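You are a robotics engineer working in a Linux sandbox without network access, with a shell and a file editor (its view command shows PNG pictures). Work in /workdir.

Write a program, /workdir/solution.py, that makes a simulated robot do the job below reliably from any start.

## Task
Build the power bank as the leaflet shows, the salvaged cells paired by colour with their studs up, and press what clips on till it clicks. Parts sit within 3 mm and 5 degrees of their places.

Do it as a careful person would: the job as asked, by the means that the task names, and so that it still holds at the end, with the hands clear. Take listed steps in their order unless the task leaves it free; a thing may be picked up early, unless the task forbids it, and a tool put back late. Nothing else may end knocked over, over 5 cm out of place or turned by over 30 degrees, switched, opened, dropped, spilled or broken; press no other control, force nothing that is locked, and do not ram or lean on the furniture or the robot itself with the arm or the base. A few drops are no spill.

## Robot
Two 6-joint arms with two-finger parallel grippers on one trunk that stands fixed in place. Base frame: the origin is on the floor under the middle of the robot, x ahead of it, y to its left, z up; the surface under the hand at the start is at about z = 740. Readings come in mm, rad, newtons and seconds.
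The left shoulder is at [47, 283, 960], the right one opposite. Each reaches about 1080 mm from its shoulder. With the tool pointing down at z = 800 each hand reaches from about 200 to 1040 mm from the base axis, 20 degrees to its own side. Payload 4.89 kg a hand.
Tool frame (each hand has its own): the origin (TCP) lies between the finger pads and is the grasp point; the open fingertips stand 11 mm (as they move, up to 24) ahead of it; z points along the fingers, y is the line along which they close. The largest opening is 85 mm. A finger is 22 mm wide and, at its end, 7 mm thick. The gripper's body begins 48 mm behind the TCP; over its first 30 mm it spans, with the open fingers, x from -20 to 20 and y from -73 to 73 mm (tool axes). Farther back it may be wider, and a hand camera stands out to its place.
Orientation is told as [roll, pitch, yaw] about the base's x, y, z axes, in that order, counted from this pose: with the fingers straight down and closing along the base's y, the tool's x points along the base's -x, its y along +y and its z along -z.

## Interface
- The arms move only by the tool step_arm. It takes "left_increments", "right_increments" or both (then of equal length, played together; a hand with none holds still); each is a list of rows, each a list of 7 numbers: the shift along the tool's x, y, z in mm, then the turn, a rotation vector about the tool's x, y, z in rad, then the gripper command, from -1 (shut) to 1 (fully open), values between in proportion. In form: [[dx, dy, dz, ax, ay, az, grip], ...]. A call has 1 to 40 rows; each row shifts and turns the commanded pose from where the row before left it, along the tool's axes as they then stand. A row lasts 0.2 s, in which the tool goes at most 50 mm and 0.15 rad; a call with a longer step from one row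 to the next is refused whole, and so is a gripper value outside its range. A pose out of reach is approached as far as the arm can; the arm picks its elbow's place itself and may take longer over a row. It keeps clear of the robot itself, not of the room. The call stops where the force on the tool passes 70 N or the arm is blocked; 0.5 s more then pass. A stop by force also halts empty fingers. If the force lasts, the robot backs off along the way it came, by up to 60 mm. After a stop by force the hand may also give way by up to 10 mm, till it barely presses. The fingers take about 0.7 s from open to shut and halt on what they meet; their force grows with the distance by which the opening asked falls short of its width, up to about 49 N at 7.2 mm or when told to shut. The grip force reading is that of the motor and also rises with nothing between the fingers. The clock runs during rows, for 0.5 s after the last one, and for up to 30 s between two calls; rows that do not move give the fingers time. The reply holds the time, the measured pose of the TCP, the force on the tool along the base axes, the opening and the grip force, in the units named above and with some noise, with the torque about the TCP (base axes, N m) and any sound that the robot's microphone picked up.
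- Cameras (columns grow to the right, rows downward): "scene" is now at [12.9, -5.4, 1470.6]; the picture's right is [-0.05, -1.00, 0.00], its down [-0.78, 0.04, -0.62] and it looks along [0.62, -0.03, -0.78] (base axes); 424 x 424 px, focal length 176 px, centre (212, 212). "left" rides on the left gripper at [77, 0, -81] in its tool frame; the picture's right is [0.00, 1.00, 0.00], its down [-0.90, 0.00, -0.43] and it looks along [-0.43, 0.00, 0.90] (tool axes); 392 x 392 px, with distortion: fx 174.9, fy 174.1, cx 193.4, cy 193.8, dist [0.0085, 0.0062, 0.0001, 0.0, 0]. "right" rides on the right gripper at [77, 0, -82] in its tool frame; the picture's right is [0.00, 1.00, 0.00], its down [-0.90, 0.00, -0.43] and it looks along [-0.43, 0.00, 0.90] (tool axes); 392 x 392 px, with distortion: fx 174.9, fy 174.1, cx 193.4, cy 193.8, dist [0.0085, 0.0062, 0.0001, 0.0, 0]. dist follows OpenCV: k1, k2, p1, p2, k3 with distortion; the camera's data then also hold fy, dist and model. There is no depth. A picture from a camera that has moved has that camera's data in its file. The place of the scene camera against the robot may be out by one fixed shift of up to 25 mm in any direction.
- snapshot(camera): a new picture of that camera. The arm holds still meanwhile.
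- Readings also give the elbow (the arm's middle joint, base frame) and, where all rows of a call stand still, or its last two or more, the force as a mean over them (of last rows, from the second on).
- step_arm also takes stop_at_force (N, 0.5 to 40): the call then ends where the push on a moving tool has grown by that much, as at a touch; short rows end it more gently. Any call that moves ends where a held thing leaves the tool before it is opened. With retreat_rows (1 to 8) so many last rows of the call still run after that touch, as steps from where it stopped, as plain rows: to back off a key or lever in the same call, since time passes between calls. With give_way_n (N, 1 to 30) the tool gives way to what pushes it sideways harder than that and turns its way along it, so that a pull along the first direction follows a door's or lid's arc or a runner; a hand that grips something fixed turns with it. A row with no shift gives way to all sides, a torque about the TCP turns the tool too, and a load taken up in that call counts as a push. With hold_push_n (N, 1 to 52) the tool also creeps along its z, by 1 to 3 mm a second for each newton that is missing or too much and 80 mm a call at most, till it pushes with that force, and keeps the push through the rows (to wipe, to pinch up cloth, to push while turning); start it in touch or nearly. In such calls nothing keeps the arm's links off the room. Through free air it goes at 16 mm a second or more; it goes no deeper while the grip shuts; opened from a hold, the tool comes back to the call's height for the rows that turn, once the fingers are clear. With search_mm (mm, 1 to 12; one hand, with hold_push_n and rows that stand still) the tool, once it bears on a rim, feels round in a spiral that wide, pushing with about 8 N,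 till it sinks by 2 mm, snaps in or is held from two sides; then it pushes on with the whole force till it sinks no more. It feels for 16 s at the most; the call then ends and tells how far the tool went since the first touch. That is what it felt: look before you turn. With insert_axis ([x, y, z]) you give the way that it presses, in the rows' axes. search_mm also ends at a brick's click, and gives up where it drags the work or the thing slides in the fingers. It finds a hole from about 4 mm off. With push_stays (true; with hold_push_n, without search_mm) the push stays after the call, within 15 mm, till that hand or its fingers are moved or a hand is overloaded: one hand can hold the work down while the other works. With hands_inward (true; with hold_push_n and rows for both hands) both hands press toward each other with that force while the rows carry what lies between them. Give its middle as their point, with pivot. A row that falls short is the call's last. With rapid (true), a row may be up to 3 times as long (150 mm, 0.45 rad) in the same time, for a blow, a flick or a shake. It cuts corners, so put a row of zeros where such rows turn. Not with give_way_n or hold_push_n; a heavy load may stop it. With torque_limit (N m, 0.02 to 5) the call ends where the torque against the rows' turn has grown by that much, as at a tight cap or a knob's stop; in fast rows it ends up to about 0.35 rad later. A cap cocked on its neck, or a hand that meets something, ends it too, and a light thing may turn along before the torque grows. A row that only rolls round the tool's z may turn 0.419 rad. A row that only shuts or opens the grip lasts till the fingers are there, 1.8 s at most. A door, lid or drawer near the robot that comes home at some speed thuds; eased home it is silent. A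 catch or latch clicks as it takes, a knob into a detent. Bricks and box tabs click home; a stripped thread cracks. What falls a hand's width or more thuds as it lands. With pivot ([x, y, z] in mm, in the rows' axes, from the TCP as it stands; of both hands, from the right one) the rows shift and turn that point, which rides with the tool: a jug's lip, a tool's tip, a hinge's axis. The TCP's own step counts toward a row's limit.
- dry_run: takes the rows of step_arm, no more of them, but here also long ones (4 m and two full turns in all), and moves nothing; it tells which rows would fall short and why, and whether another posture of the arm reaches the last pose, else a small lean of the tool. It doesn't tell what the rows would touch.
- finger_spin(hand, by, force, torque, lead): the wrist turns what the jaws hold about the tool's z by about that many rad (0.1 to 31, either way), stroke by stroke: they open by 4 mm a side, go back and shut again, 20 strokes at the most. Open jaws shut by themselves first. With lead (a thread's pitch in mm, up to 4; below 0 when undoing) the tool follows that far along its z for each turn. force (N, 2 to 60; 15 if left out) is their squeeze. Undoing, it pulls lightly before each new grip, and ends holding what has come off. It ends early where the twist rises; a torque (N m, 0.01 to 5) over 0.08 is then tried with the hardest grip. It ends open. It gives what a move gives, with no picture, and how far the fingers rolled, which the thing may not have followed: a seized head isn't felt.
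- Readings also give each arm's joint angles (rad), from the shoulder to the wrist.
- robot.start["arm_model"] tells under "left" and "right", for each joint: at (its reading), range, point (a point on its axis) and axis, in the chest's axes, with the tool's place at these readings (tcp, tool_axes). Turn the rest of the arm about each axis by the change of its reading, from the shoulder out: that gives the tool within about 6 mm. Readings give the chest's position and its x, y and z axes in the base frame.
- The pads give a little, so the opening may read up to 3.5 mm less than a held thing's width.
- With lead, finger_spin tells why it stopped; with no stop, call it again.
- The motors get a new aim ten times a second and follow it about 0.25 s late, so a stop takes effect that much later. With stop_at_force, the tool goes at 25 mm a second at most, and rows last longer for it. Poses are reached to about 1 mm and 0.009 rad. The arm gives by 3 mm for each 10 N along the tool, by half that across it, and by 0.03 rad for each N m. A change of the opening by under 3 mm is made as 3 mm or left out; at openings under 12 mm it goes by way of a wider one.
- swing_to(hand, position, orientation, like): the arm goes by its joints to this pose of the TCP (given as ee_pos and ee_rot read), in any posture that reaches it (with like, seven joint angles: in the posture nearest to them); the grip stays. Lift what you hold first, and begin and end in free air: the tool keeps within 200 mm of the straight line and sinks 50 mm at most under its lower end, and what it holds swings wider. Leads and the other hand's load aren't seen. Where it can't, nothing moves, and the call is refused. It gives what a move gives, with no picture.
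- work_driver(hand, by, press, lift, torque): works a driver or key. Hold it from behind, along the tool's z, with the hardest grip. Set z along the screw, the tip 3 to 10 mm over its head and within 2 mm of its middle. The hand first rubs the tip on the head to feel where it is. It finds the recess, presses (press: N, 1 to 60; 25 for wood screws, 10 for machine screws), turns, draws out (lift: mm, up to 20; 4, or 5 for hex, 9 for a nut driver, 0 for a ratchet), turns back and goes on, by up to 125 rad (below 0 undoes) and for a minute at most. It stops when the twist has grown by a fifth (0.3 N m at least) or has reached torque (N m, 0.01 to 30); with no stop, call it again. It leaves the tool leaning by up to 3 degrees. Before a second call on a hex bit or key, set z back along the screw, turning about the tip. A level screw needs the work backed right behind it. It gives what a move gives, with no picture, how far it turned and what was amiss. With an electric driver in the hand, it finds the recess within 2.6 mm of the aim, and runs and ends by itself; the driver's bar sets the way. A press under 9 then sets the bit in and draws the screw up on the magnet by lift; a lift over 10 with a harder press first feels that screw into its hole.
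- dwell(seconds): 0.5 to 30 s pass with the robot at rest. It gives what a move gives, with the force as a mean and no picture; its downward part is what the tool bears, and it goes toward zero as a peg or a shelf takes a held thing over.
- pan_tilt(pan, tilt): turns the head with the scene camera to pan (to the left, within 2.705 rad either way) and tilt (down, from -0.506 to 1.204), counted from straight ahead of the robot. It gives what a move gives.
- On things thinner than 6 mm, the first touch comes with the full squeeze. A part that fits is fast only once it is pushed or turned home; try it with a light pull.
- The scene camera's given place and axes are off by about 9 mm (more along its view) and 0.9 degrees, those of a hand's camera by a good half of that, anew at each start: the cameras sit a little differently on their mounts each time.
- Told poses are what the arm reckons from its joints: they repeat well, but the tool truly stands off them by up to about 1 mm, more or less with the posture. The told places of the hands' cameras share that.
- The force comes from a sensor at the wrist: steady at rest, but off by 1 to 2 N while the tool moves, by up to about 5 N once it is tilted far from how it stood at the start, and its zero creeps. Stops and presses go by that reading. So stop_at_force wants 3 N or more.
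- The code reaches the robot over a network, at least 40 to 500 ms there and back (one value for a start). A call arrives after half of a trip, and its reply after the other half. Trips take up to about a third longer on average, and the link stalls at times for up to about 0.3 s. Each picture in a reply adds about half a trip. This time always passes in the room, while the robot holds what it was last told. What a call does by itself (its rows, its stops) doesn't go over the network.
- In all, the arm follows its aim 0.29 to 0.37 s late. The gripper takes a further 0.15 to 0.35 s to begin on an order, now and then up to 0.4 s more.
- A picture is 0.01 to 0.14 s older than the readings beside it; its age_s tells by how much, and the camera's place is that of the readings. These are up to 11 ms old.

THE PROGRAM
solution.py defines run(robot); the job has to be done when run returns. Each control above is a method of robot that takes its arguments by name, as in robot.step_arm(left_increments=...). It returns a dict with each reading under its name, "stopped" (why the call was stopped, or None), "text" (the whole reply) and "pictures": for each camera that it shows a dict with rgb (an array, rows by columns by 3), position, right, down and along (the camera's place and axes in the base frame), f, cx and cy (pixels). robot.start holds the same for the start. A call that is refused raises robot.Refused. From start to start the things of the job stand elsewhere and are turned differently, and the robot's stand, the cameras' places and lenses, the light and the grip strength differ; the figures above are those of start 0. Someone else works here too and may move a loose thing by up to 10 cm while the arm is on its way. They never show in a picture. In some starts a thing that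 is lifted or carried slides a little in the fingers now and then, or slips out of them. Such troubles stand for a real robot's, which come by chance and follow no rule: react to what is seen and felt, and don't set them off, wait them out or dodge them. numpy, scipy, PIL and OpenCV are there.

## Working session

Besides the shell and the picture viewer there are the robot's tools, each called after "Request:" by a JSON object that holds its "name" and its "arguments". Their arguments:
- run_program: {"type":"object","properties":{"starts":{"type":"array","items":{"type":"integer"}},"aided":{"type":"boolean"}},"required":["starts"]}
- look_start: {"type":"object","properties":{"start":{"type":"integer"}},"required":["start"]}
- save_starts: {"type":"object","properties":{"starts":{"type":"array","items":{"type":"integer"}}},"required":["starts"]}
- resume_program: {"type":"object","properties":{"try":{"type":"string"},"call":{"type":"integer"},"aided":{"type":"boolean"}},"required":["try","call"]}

Start 0 reads:
time: 0.0
left_ee_pos: [506.0, 241.4, 1048.4]
left_ee_rot: [0.0, 0.0, -0.002]
left_force: [0.0, 0.0, 0.0]
left_moment: [0.0, 0.0, 0.0]
left_gripper_width: 85.2
left_finger_force: 0.1
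left_joint angles: [0.098, -0.045, 0.0, 1.859, 1.815, 1.571, 0.096]
left_elbow: [40.2, 414.9, 1385.1]
right_ee_pos: [594.6, -140.6, 1026.8]
right_ee_rot: [0.0, 0.0, 0.0]
right_force: [0.0, 0.0, 0.0]
right_moment: [0.0, 0.0, 0.0]
right_gripper_width: 85.2
right_finger_force: 0.1
right_joint angles: [0.258, 0.262, 0.0, 1.573, 1.833, 1.571, 0.258]
right_elbow: [164.1, -384.9, 1371.1]
chest position: [0.0, 0.0, 960.0]
chest axes: [[1.0, 0.0, 0.0], [0.0, 1.0, 0.0], [0.0, 0.0, 1.0]]
head pan, tilt: [-0.054, 0.899]
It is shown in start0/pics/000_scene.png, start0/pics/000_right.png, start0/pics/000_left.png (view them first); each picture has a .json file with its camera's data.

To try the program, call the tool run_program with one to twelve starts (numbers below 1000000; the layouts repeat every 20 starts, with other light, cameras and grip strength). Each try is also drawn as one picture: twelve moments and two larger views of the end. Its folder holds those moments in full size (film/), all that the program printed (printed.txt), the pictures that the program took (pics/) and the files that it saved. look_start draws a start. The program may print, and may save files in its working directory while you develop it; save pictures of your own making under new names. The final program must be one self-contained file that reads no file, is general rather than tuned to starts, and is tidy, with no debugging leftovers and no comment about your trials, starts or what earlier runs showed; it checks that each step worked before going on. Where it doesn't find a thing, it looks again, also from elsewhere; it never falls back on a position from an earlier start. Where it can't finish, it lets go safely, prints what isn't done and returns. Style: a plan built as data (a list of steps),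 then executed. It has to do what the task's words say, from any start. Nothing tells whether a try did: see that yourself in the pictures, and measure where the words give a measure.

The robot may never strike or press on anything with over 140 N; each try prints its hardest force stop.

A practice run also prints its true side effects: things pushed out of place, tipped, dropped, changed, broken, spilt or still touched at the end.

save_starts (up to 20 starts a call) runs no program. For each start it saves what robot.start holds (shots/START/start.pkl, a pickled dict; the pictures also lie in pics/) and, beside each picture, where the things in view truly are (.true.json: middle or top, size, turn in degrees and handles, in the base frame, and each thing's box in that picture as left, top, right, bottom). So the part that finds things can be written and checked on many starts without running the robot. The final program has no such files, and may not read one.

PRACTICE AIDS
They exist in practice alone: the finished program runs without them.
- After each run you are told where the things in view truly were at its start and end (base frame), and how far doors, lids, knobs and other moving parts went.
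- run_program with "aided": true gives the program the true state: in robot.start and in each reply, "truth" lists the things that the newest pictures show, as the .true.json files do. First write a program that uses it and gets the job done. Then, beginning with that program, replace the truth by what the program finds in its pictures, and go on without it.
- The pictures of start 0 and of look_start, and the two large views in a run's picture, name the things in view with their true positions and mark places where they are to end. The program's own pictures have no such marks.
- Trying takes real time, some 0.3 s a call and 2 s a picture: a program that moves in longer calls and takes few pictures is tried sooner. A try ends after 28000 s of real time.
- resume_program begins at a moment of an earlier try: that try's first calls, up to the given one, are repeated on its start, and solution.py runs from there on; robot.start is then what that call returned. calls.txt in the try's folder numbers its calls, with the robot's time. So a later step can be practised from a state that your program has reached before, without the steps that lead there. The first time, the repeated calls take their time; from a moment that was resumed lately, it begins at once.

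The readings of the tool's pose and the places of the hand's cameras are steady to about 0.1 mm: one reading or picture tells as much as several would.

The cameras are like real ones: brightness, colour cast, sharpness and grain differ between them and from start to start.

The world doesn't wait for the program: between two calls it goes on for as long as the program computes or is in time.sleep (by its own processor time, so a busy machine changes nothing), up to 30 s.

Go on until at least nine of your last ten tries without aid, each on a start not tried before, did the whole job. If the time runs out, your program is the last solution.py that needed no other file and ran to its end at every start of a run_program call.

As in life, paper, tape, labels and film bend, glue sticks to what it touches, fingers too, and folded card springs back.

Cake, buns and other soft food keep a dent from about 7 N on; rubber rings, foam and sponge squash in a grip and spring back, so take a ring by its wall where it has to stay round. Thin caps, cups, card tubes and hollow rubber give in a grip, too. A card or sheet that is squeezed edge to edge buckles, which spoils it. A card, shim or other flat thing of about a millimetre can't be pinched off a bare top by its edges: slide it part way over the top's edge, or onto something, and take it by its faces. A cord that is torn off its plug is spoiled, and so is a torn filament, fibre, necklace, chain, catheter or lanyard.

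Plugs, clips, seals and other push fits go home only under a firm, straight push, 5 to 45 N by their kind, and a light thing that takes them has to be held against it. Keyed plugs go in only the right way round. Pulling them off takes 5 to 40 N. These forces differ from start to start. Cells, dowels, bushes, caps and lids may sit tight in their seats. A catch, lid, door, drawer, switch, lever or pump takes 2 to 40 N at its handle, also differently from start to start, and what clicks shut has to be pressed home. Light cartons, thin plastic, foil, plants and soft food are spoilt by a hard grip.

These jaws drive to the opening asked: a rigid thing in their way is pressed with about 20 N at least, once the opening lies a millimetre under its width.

```bash
cd /workdir; ls -laR . | head -50; cat start0/pics/*.json; nproc; free -g; python3 -c "import cv2, numpy, scipy; print(cv2.__version__, numpy.__version__, scipy.__version__)"
```

```text
.:
total 16
drwxr-xr-x  4 agent agent 4096 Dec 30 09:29 .
drwxr-xr-x 22 root  root  4096 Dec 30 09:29 ..
drwxr-xr-x  2 agent agent 4096 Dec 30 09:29 pics
drwxr-xr-x  3 agent agent 4096 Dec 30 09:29 start0

./pics:
total 8
drwxr-xr-x 2 agent agent 4096 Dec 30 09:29 .
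drwxr-xr-x 4 agent agent 4096 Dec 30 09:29 ..

./start0:
total 12
drwxr-xr-x 3 agent agent 4096 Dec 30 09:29 .
drwxr-xr-x 4 agent agent 4096 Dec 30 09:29 ..
drwxr-xr-x 2 agent agent 4096 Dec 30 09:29 pics

./start0/pics:
total 704
drwxr-xr-x 2 agent agent   4096 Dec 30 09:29 .
drwxr-xr-x 3 agent agent   4096 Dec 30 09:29 ..
-rw-r--r-- 1 agent agent    268 Jan  1  1970 000_left.json
-rw-r--r-- 1 agent agent 218248 Jan  1  1970 000_left.png
-rw-r--r-- 1 agent agent    270 Jan  1  1970 000_right.json
-rw-r--r-- 1 agent agent 212467 Jan  1  1970 000_right.png
-rw-r--r-- 1 agent agent    195 Jan  1  1970 000_scene.json
-rw-r--r-- 1 agent agent 262691 Jan  1  1970 000_scene.png
{"position": [428.5, 242.1, 1130.1], "right": [0.0005, 1.0, -0.0012], "down": [0.9021, 0.0001, 0.4314], "along": [0.4314, -0.0012, -0.9021], "f": 174.9, "cx": 193.4, "cy": 193.8, "fy": 174.1, "dist": [0.0085, 0.0062, 0.0001, 0.0, 0], "model": "radial", "age_s": 0.047}{"position": [517.5, -140.0, 1108.3], "right": [-0.0009, 1.0, -0.0006], "down": [0.9025, 0.0011, 0.4308], "along": [0.4308, -0.0001, -0.9025], "f": 174.9, "cx": 193.4, "cy": 193.8, "fy": 174.1, "dist": [0.0085, 0.0062, 0.0001, 0.0, 0], "model": "radial", "age_s": 0.038}{"position": [12.9, -5.4, 1470.6], "right": [-0.0547, -0.9985, 0.0], "down": [-0.7816, 0.0428, -0.6223], "along": [0.6213, -0.0341, -0.7828], "f": 176.1, "cx": 212.0, "cy": 212.0, "age_s": 0.029}2
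               total        used        free      shared  buff/cache   available
Mem:               3           0           3           0           0           3
Swap:              0           0           0
4.12.0 2.3.5 1.16.1
```

View /workdir/start0/pics/000_scene.png

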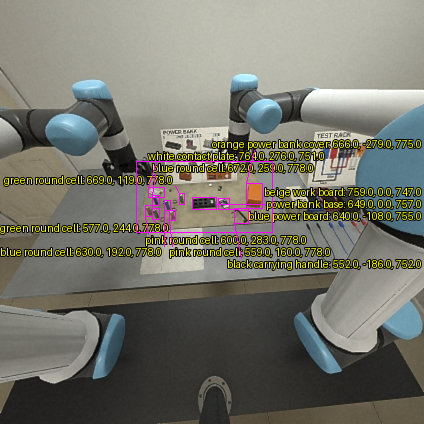

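View /workdir/start0/pics/000_right.png

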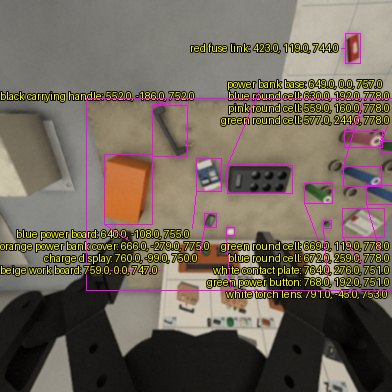

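View /workdir/start0/pics/000_left.png

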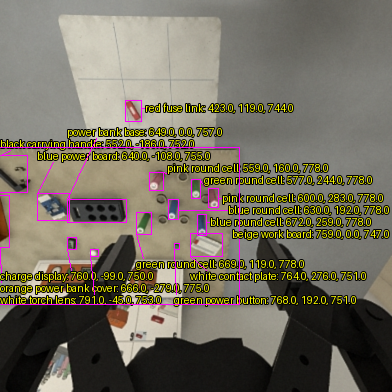

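Request:
{"name": "save_starts", "arguments": {"starts": [0,1,2,3,4,5,6,7,8,9,10,11,12,13,14,15,16,17,18,19]}}

```text
shots/0: start.pkl, pics/000_scene.true.json, pics/000_right.true.json, pics/000_left.true.json
shots/1: start.pkl, pics/000_scene.true.json, pics/000_right.true.json, pics/000_left.true.json
shots/2: start.pkl, pics/000_scene.true.json, pics/000_right.true.json, pics/000_left.true.json
shots/3: start.pkl, pics/000_scene.true.json, pics/000_right.true.json, pics/000_left.true.json
shots/4: start.pkl, pics/000_scene.true.json, pics/000_right.true.json, pics/000_left.true.json
shots/5: start.pkl, pics/000_scene.true.json, pics/000_right.true.json, pics/000_left.true.json
shots/6: start.pkl, pics/000_scene.true.json, pics/000_right.true.json, pics/000_left.true.json
shots/7: start.pkl, pics/000_scene.true.json, pics/000_right.true.json, pics/000_left.true.json
shots/8: start.pkl, pics/000_scene.true.json, pics/000_right.true.json, pics/000_left.true.json
shots/9: start.pkl, pics/000_scene.true.json, pics/000_right.true.json, pics/000_left.true.json
shots/10: start.pkl, pics/000_scene.true.json, pics/000_right.true.json, pics/000_left.true.json
shots/11: start.pkl, pics/000_scene.true.json, pics/000_right.true.json, pics/000_left.true.json
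shots/12: start.pkl, pics/000_scene.true.json, pics/000_right.true.json, pics/000_left.true.json
shots/13: start.pkl, pics/000_scene.true.json, pics/000_right.true.json, pics/000_left.true.json
shots/14: start.pkl, pics/000_scene.true.json, pics/000_right.true.json, pics/000_left.true.json
shots/15: start.pkl, pics/000_scene.true.json, pics/000_right.true.json, pics/000_left.true.json
shots/16: start.pkl, pics/000_scene.true.json, pics/000_right.true.json, pics/000_left.true.json
shots/17: start.pkl, pics/000_scene.true.json, pics/000_right.true.json, pics/000_left.true.json
shots/18: start.pkl, pics/000_scene.true.json, pics/000_right.true.json, pics/000_left.true.json
shots/19: start.pkl, pics/000_scene.true.json, pics/000_right.true.json, pics/000_left.true.json
```

Request:
{"name": "look_start", "arguments": {"start": 0}}

```text
time: 0.0
left_ee_pos: [506.0, 241.4, 1048.4]
left_ee_rot: [0.0, 0.0, -0.002]
left_force: [0.0, 0.0, 0.0]
left_moment: [0.0, 0.0, 0.0]
left_gripper_width: 85.2
left_finger_force: 0.1
left_joint angles: [0.098, -0.045, 0.0, 1.859, 1.815, 1.571, 0.096]
left_elbow: [40.2, 414.9, 1385.1]
right_ee_pos: [594.6, -140.6, 1026.8]
right_ee_rot: [0.0, 0.0, 0.0]
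right_force: [0.0, 0.0, 0.0]
right_moment: [0.0, 0.0, 0.0]
right_gripper_width: 85.2
right_finger_force: 0.1
right_joint angles: [0.258, 0.262, 0.0, 1.573, 1.833, 1.571, 0.258]
right_elbow: [164.1, -384.9, 1371.1]
chest position: [0.0, 0.0, 960.0]
chest axes: [[1.0, 0.0, 0.0], [0.0, 1.0, 0.0], [0.0, 0.0, 1.0]]
head pan, tilt: [-0.054, 0.899]
pictures: runs/002_start0/pics/000_scene.png, runs/002_start0/pics/000_right.png, runs/002_start0/pics/000_left.png
```

```bash
cd /workdir; ls shots/0 shots/0/pics runs/*/ runs/*/pics; cat shots/0/pics/000_scene.true.json; echo; cat shots/0/pics/000_left.true.json; python3 -c "
import pickle
d=pickle.load(open('shots/0/start.pkl','rb'))
for k,v in d.items():
    if k=='pictures':
        for c,p in v.items(): print(c,{a:(b if a!='rgb' else b.shape) for a,b in p.items()})
    else: print(k,':',v)
"
```

```text
runs/002_start0/:
pics

runs/002_start0/pics:
000_left.json
000_left.png
000_right.json
000_right.png
000_scene.json
000_scene.png

shots/0:
pics
start.pkl

shots/0/pics:
000_left.json
000_left.png
000_left.true.json
000_right.json
000_right.png
000_right.true.json
000_scene.json
000_scene.png
000_scene.true.json
{"time_s": 0.0, "things": [{"name": "green round cell", "centre": [577.0, 244.0, 778.0], "size": [18.0, 18.0, 65.0], "yaw": -47.0, "tilt": 0, "foot_top_z": [746.0, 811.0], "box": [152, 208, 159, 219]}, {"name": "green round cell", "centre": [669.0, 119.0, 778.0], "size": [18.0, 18.0, 65.0], "yaw": -23.0, "tilt": 0, "foot_top_z": [746.0, 811.0], "box": [179, 193, 184, 204]}, {"name": "pink round cell", "centre": [600.0, 283.0, 778.0], "size": [18.0, 18.0, 65.0], "yaw": -109.0, "tilt": 0, "foot_top_z": [746.0, 811.0], "box": [145, 205, 152, 216]}, {"name": "pink round cell", "centre": [559.0, 160.0, 778.0], "size": [18.0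, 18.0, 65.0], "yaw": -90.0, "tilt": 0, "foot_top_z": [746.0, 811.0], "box": [169, 210, 175, 220]}, {"name": "blue round cell", "centre": [672.0, 259.0, 778.0], "size": [18.0, 18.0, 65.0], "yaw": -100.0, "tilt": 0, "foot_top_z": [746.0, 811.0], "box": [152, 195, 159, 205]}, {"name": "blue round cell", "centre": [630.0, 192.0, 778.0], "size": [18.0, 18.0, 65.0], "yaw": 39.0, "tilt": 0, "foot_top_z": [746.0, 811.0], "box": [164, 200, 170, 210]}, {"name": "white contact plate", "centre": [764.0, 276.0, 751.0], "size": [77.0, 50.0, 11.0], "yaw": -118.0, "tilt": 0, "foot_top_z": [746.0, 757.0], "box": [148, 187, 164, 197]}, {"name": "blue power board", "centre": [640.0, -108.0, 755.0], "size": [18.0, 44.0, 66.0], "yaw": -158.0, "tilt": 89, "foot_top_z": [745.0, 764.0], "box": [218, 198, 229, 209]}, {"name": "red fuse link", "centre": [423.0, 119.0, 744.0], "size": [35.0, 12.0, 8.0], "yaw": -153.0, "tilt": 0, "foot_top_z": [740.0, 748.0]}, {"name": "orange power bank cover", "centre": [666.0, -279.0, 775.0], "size": [126.0, 58.0, 72.0], "yaw": -14.0, "tilt": 90, "foot_top_z": [746.0, 804.0], "box": [246, 183, 262, 208]}, {"name": "charge display", "centre": [760.0, -99.0, 750.0], "size": [34.0, 18.0, 9.0], "yaw": -19.0, "tilt": 0, "foot_top_z": [746.0, 755.0]}, {"name": "green power button", "centre": [768.0, 192.0, 751.0], "size": [14.0, 14.0, 10.0], "yaw": 176.0, "tilt": 0, "foot_top_z": [746.0, 756.0]}, {"name": "white torch lens", "centre": [791.0, -45.0, 753.0], "size": [20.0, 20.0, 14.0], "yaw": -24.0, "tilt": 0, "foot_top_z": [746.0, 760.0]}, {"name": "black carrying handle", "centre": [552.0, -186.0, 752.0], "size": [96.0, 12.0, 22.0], "yaw": 27.0, "tilt": 90, "foot_top_z": [746.0, 758.0], "box": [234, 208, 248, 223]}, {"name": "power bank base", "centre": [649.0, 0.0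, 757.0], "size": [126.0, 58.0, 22.0], "yaw": -90.0, "tilt": 0, "foot_top_z": [746.0, 768.0], "box": [192, 197, 216, 209]}, {"name": "beige work board", "centre": [759.0, 0.0, 747.0], "size": [680.0, 520.0, 15.0], "yaw": -90.0, "tilt": 0, "foot_top_z": [740.0, 755.0], "box": [136, 161, 272, 232]}]}
{"time_s": 0.0, "things": [{"name": "green round cell", "centre": [577.0, 244.0, 778.0], "size": [18.0, 18.0, 65.0], "yaw": -47.0, "tilt": 0, "foot_top_z": [746.0, 811.0], "box": [191, 179, 200, 198]}, {"name": "green round cell", "centre": [669.0, 119.0, 778.0], "size": [18.0, 18.0, 65.0], "yaw": -23.0, "tilt": 0, "foot_top_z": [746.0, 811.0], "box": [136, 212, 151, 234]}, {"name": "pink round cell", "centre": [600.0, 283.0, 778.0], "size": [18.0, 18.0, 65.0], "yaw": -109.0, "tilt": 0, "foot_top_z": [746.0, 811.0], "box": [208, 188, 218, 207]}, {"name": "pink round cell", "centre": [559.0, 160.0, 778.0], "size": [18.0, 18.0, 65.0], "yaw": -90.0, "tilt": 0, "foot_top_z": [746.0, 811.0], "box": [149, 172, 163, 190]}, {"name": "blue round cell", "centre": [672.0, 259.0, 778.0], "size": [18.0, 18.0, 65.0], "yaw": -100.0, "tilt": 0, "foot_top_z": [746.0, 811.0], "box": [197, 214, 206, 235]}, {"name": "blue round cell", "centre": [630.0, 192.0, 778.0], "size": [18.0, 18.0, 65.0], "yaw": 39.0, "tilt": 0, "foot_top_z": [746.0, 811.0], "box": [168, 199, 178, 219]}, {"name": "white contact plate", "centre": [764.0, 276.0, 751.0], "size": [77.0, 50.0, 11.0], "yaw": -118.0, "tilt": 0, "foot_top_z": [746.0, 757.0], "box": [190, 233, 222, 256]}, {"name": "blue power board", "centre": [640.0, -108.0, 755.0], "size": [18.0, 44.0, 66.0], "yaw": -158.0, "tilt": 89, "foot_top_z": [745.0, 764.0], "box": [37, 193, 69, 220]}, {"name": "red fuse link", "centre": [423.0, 119.0, 744.0], "size": [35.0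, 12.0, 8.0], "yaw": -153.0, "tilt": 0, "foot_top_z": [740.0, 748.0], "box": [125, 100, 141, 121]}, {"name": "orange power bank cover", "centre": [666.0, -279.0, 775.0], "size": [126.0, 58.0, 72.0], "yaw": -14.0, "tilt": 90, "foot_top_z": [746.0, 804.0], "box": [-7, 195, 9, 247]}, {"name": "charge display", "centre": [760.0, -99.0, 750.0], "size": [34.0, 18.0, 9.0], "yaw": -19.0, "tilt": 0, "foot_top_z": [746.0, 755.0], "box": [67, 237, 76, 249]}, {"name": "green power button", "centre": [768.0, 192.0, 751.0], "size": [14.0, 14.0, 10.0], "yaw": 176.0, "tilt": 0, "foot_top_z": [746.0, 756.0], "box": [174, 243, 179, 249]}, {"name": "white torch lens", "centre": [791.0, -45.0, 753.0], "size": [20.0, 20.0, 14.0], "yaw": -24.0, "tilt": 0, "foot_top_z": [746.0, 760.0], "box": [90, 249, 98, 256]}, {"name": "black carrying handle", "centre": [552.0, -186.0, 752.0], "size": [96.0, 12.0, 22.0], "yaw": 27.0, "tilt": 90, "foot_top_z": [746.0, 758.0], "box": [-7, 155, 27, 192]}, {"name": "power bank base", "centre": [649.0, 0.0, 757.0], "size": [126.0, 58.0, 22.0], "yaw": -90.0, "tilt": 0, "foot_top_z": [746.0, 768.0], "box": [67, 199, 126, 222]}, {"name": "beige work board", "centre": [759.0, 0.0, 747.0], "size": [680.0, 520.0, 15.0], "yaw": -90.0, "tilt": 0, "foot_top_z": [740.0, 755.0], "box": [-9, 147, 239, 304]}]}stopped : None
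text : time: 0.0
left_ee_pos: [506.0, 241.4, 1048.4]
left_ee_rot: [0.0, 0.0, -0.002]
left_force: [0.0, 0.0, 0.0]
left_moment: [0.0, 0.0, 0.0]
left_gripper_width: 85.2
left_finger_force: 0.1
left_joint angles: [0.098, -0.045, 0.0, 1.859, 1.815, 1.571, 0.096]
left_elbow: [40.2, 414.9, 1385.1]
right_ee_pos: [594.6, -140.6, 1026.8]
right_ee_rot: [0.0, 0.0, 0.0]
right_force: [0.0, 0.0, 0.0]
right_moment: [0.0, 0.0, 0.0]
right_gripper_width: 85.2
right_finger_force: 0.1
right_joint angles: [0.258, 0.262, 0.0, 1.573, 1.833, 1.571, 0.258]
right_elbow: [164.1, -384.9, 1371.1]
chest position: [0.0, 0.0, 960.0]
chest axes: [[1.0, 0.0, 0.0], [0.0, 1.0, 0.0], [0.0, 0.0, 1.0]]
head pan, tilt: [-0.054, 0.899]
time : 0.0
left_ee_pos : [506.0, 241.4, 1048.4]
left_ee_rot : [0.0, 0.0, -0.002]
left_force : [0.0, 0.0, 0.0]
left_moment : [0.0, 0.0, 0.0]
left_gripper_width : 85.2
left_finger_force : 0.1
left_joint angles : [0.098, -0.045, 0.0, 1.859, 1.815, 1.571, 0.096]
left_elbow : [40.2, 414.9, 1385.1]
right_ee_pos : [594.6, -140.6, 1026.8]
right_ee_rot : [0.0, 0.0, 0.0]
right_force : [0.0, 0.0, 0.0]
right_moment : [0.0, 0.0, 0.0]
right_gripper_width : 85.2
right_finger_force : 0.1
right_joint angles : [0.258, 0.262, 0.0, 1.573, 1.833, 1.571, 0.258]
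right_elbow : [164.1, -384.9, 1371.1]
chest position : [0.0, 0.0, 960.0]
chest axes : [[1.0, 0.0, 0.0], [0.0, 1.0, 0.0], [0.0, 0.0, 1.0]]
head pan, tilt : [-0.054, 0.899]
scene {'position': array([  12.9,   -5.4, 1470.6]), 'right': array([-0.0547, -0.9985,  0.    ]), 'down': array([-0.7816,  0.0428, -0.6223]), 'along': array([ 0.6213, -0.0341, -0.7828]), 'f': 176.1, 'cx': 212.0, 'cy': 212.0, 'age_s': 0.029, 'rgb': (424, 424, 3)}
right {'position': array([ 517.5, -140. , 1108.3]), 'right': array([-9.e-04,  1.e+00, -6.e-04]), 'down': array([0.9025, 0.0011, 0.4308]), 'along': array([ 4.308e-01, -1.000e-04, -9.025e-01]), 'f': 174.9, 'cx': 193.4, 'cy': 193.8, 'fy': 174.1, 'dist': array([0.0085, 0.0062, 0.0001, 0.    , 0.    ]), 'model': 'radial', 'age_s': 0.038, 'rgb': (392, 392, 3)}
left {'position': array([ 428.5,  242.1, 1130.1]), 'right': array([ 5.0e-04,  1.0e+00, -1.2e-03]), 'down': array([9.021e-01, 1.000e-04, 4.314e-01]), 'along': array([ 0.4314, -0.0012, -0.9021]), 'f': 174.9, 'cx': 193.4, 'cy': 193.8, 'fy': 174.1, 'dist': array([0.0085, 0.0062, 0.0001, 0.    , 0.    ]), 'model': 'radial', 'age_s': 0.047, 'rgb': (392, 392, 3)}
arm_model : {'left': {'at': [0.09826, -0.0452, 0.0, 1.85895, 1.81427, 1.57062, 0.09687], 'range': [[-2.96706, 2.96706], [-1.65806, 1.95477], [0.0, 0.0], [0.03491, 2.86234], [-1.15192, 4.76475], [-2.96706, 2.96706], [-3.05433, 3.05433]], 'point': [[60.0, 420.0, 0.0], [46.5, 282.7, 0.0], [46.5, 282.7, 0.0], [40.2, 414.9, 424.6], [418.8, 377.6, 330.3], [406.4, 251.2, 330.3], [505.9, 241.3, 230.3]], 'axis': [[0.0, 0.0, -1.0], [0.0982, 0.9952, 0.0], [0.0, 0.0, 0.0], [0.0982, 0.9952, 0.0], [-0.0982, -0.9952, 0.0], [0.9952, -0.0982, 0.0006], [-0.0006, 0.0002, 1.0]], 'slides': [False, False, False, False, False, False, False], 'tcp': [506.0, 241.3, 88.3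], 'tool_axes': [[-1.0, 0.0015, -0.0006], [0.0015, 1.0, -0.0002], [0.0006, -0.0002, -1.0]]}, 'right': {'at': [0.25779, 0.26093, 0.0, 1.57219, 1.83294, 1.57062, 0.25796], 'range': [[-2.96706, 2.96706], [-1.65806, 1.95477], [0.0, 0.0], [0.03491, 2.86234], [-1.15192, 4.76475], [-2.96706, 2.96706], [-3.05433, 3.05433]], 'point': [[60.0, -420.0, 0.0], [24.8, -286.6, 0.0], [24.8, -286.6, 0.0], [164.2, -385.3, 410.6], [530.3, -288.7, 309.0], [497.9, -165.9, 309.0], [594.6, -140.4, 208.9]], 'axis': [[0.0, 0.0, 1.0], [-0.255, 0.9669, 0.0], [0.0, 0.0, 0.0], [-0.255, 0.9669, 0.0], [0.255, -0.9669, 0.0], [-0.9669, -0.255, 0.0002], [-0.0002, 0.0001, -1.0]], 'slides': [False, False, False, False, False, False, False], 'tcp': [594.6, -140.4, 66.9], 'tool_axes': [[-1.0, 0.0001, 0.0002], [0.0001, 1.0, 0.0001], [-0.0002, 0.0001, -1.0]]}}
```

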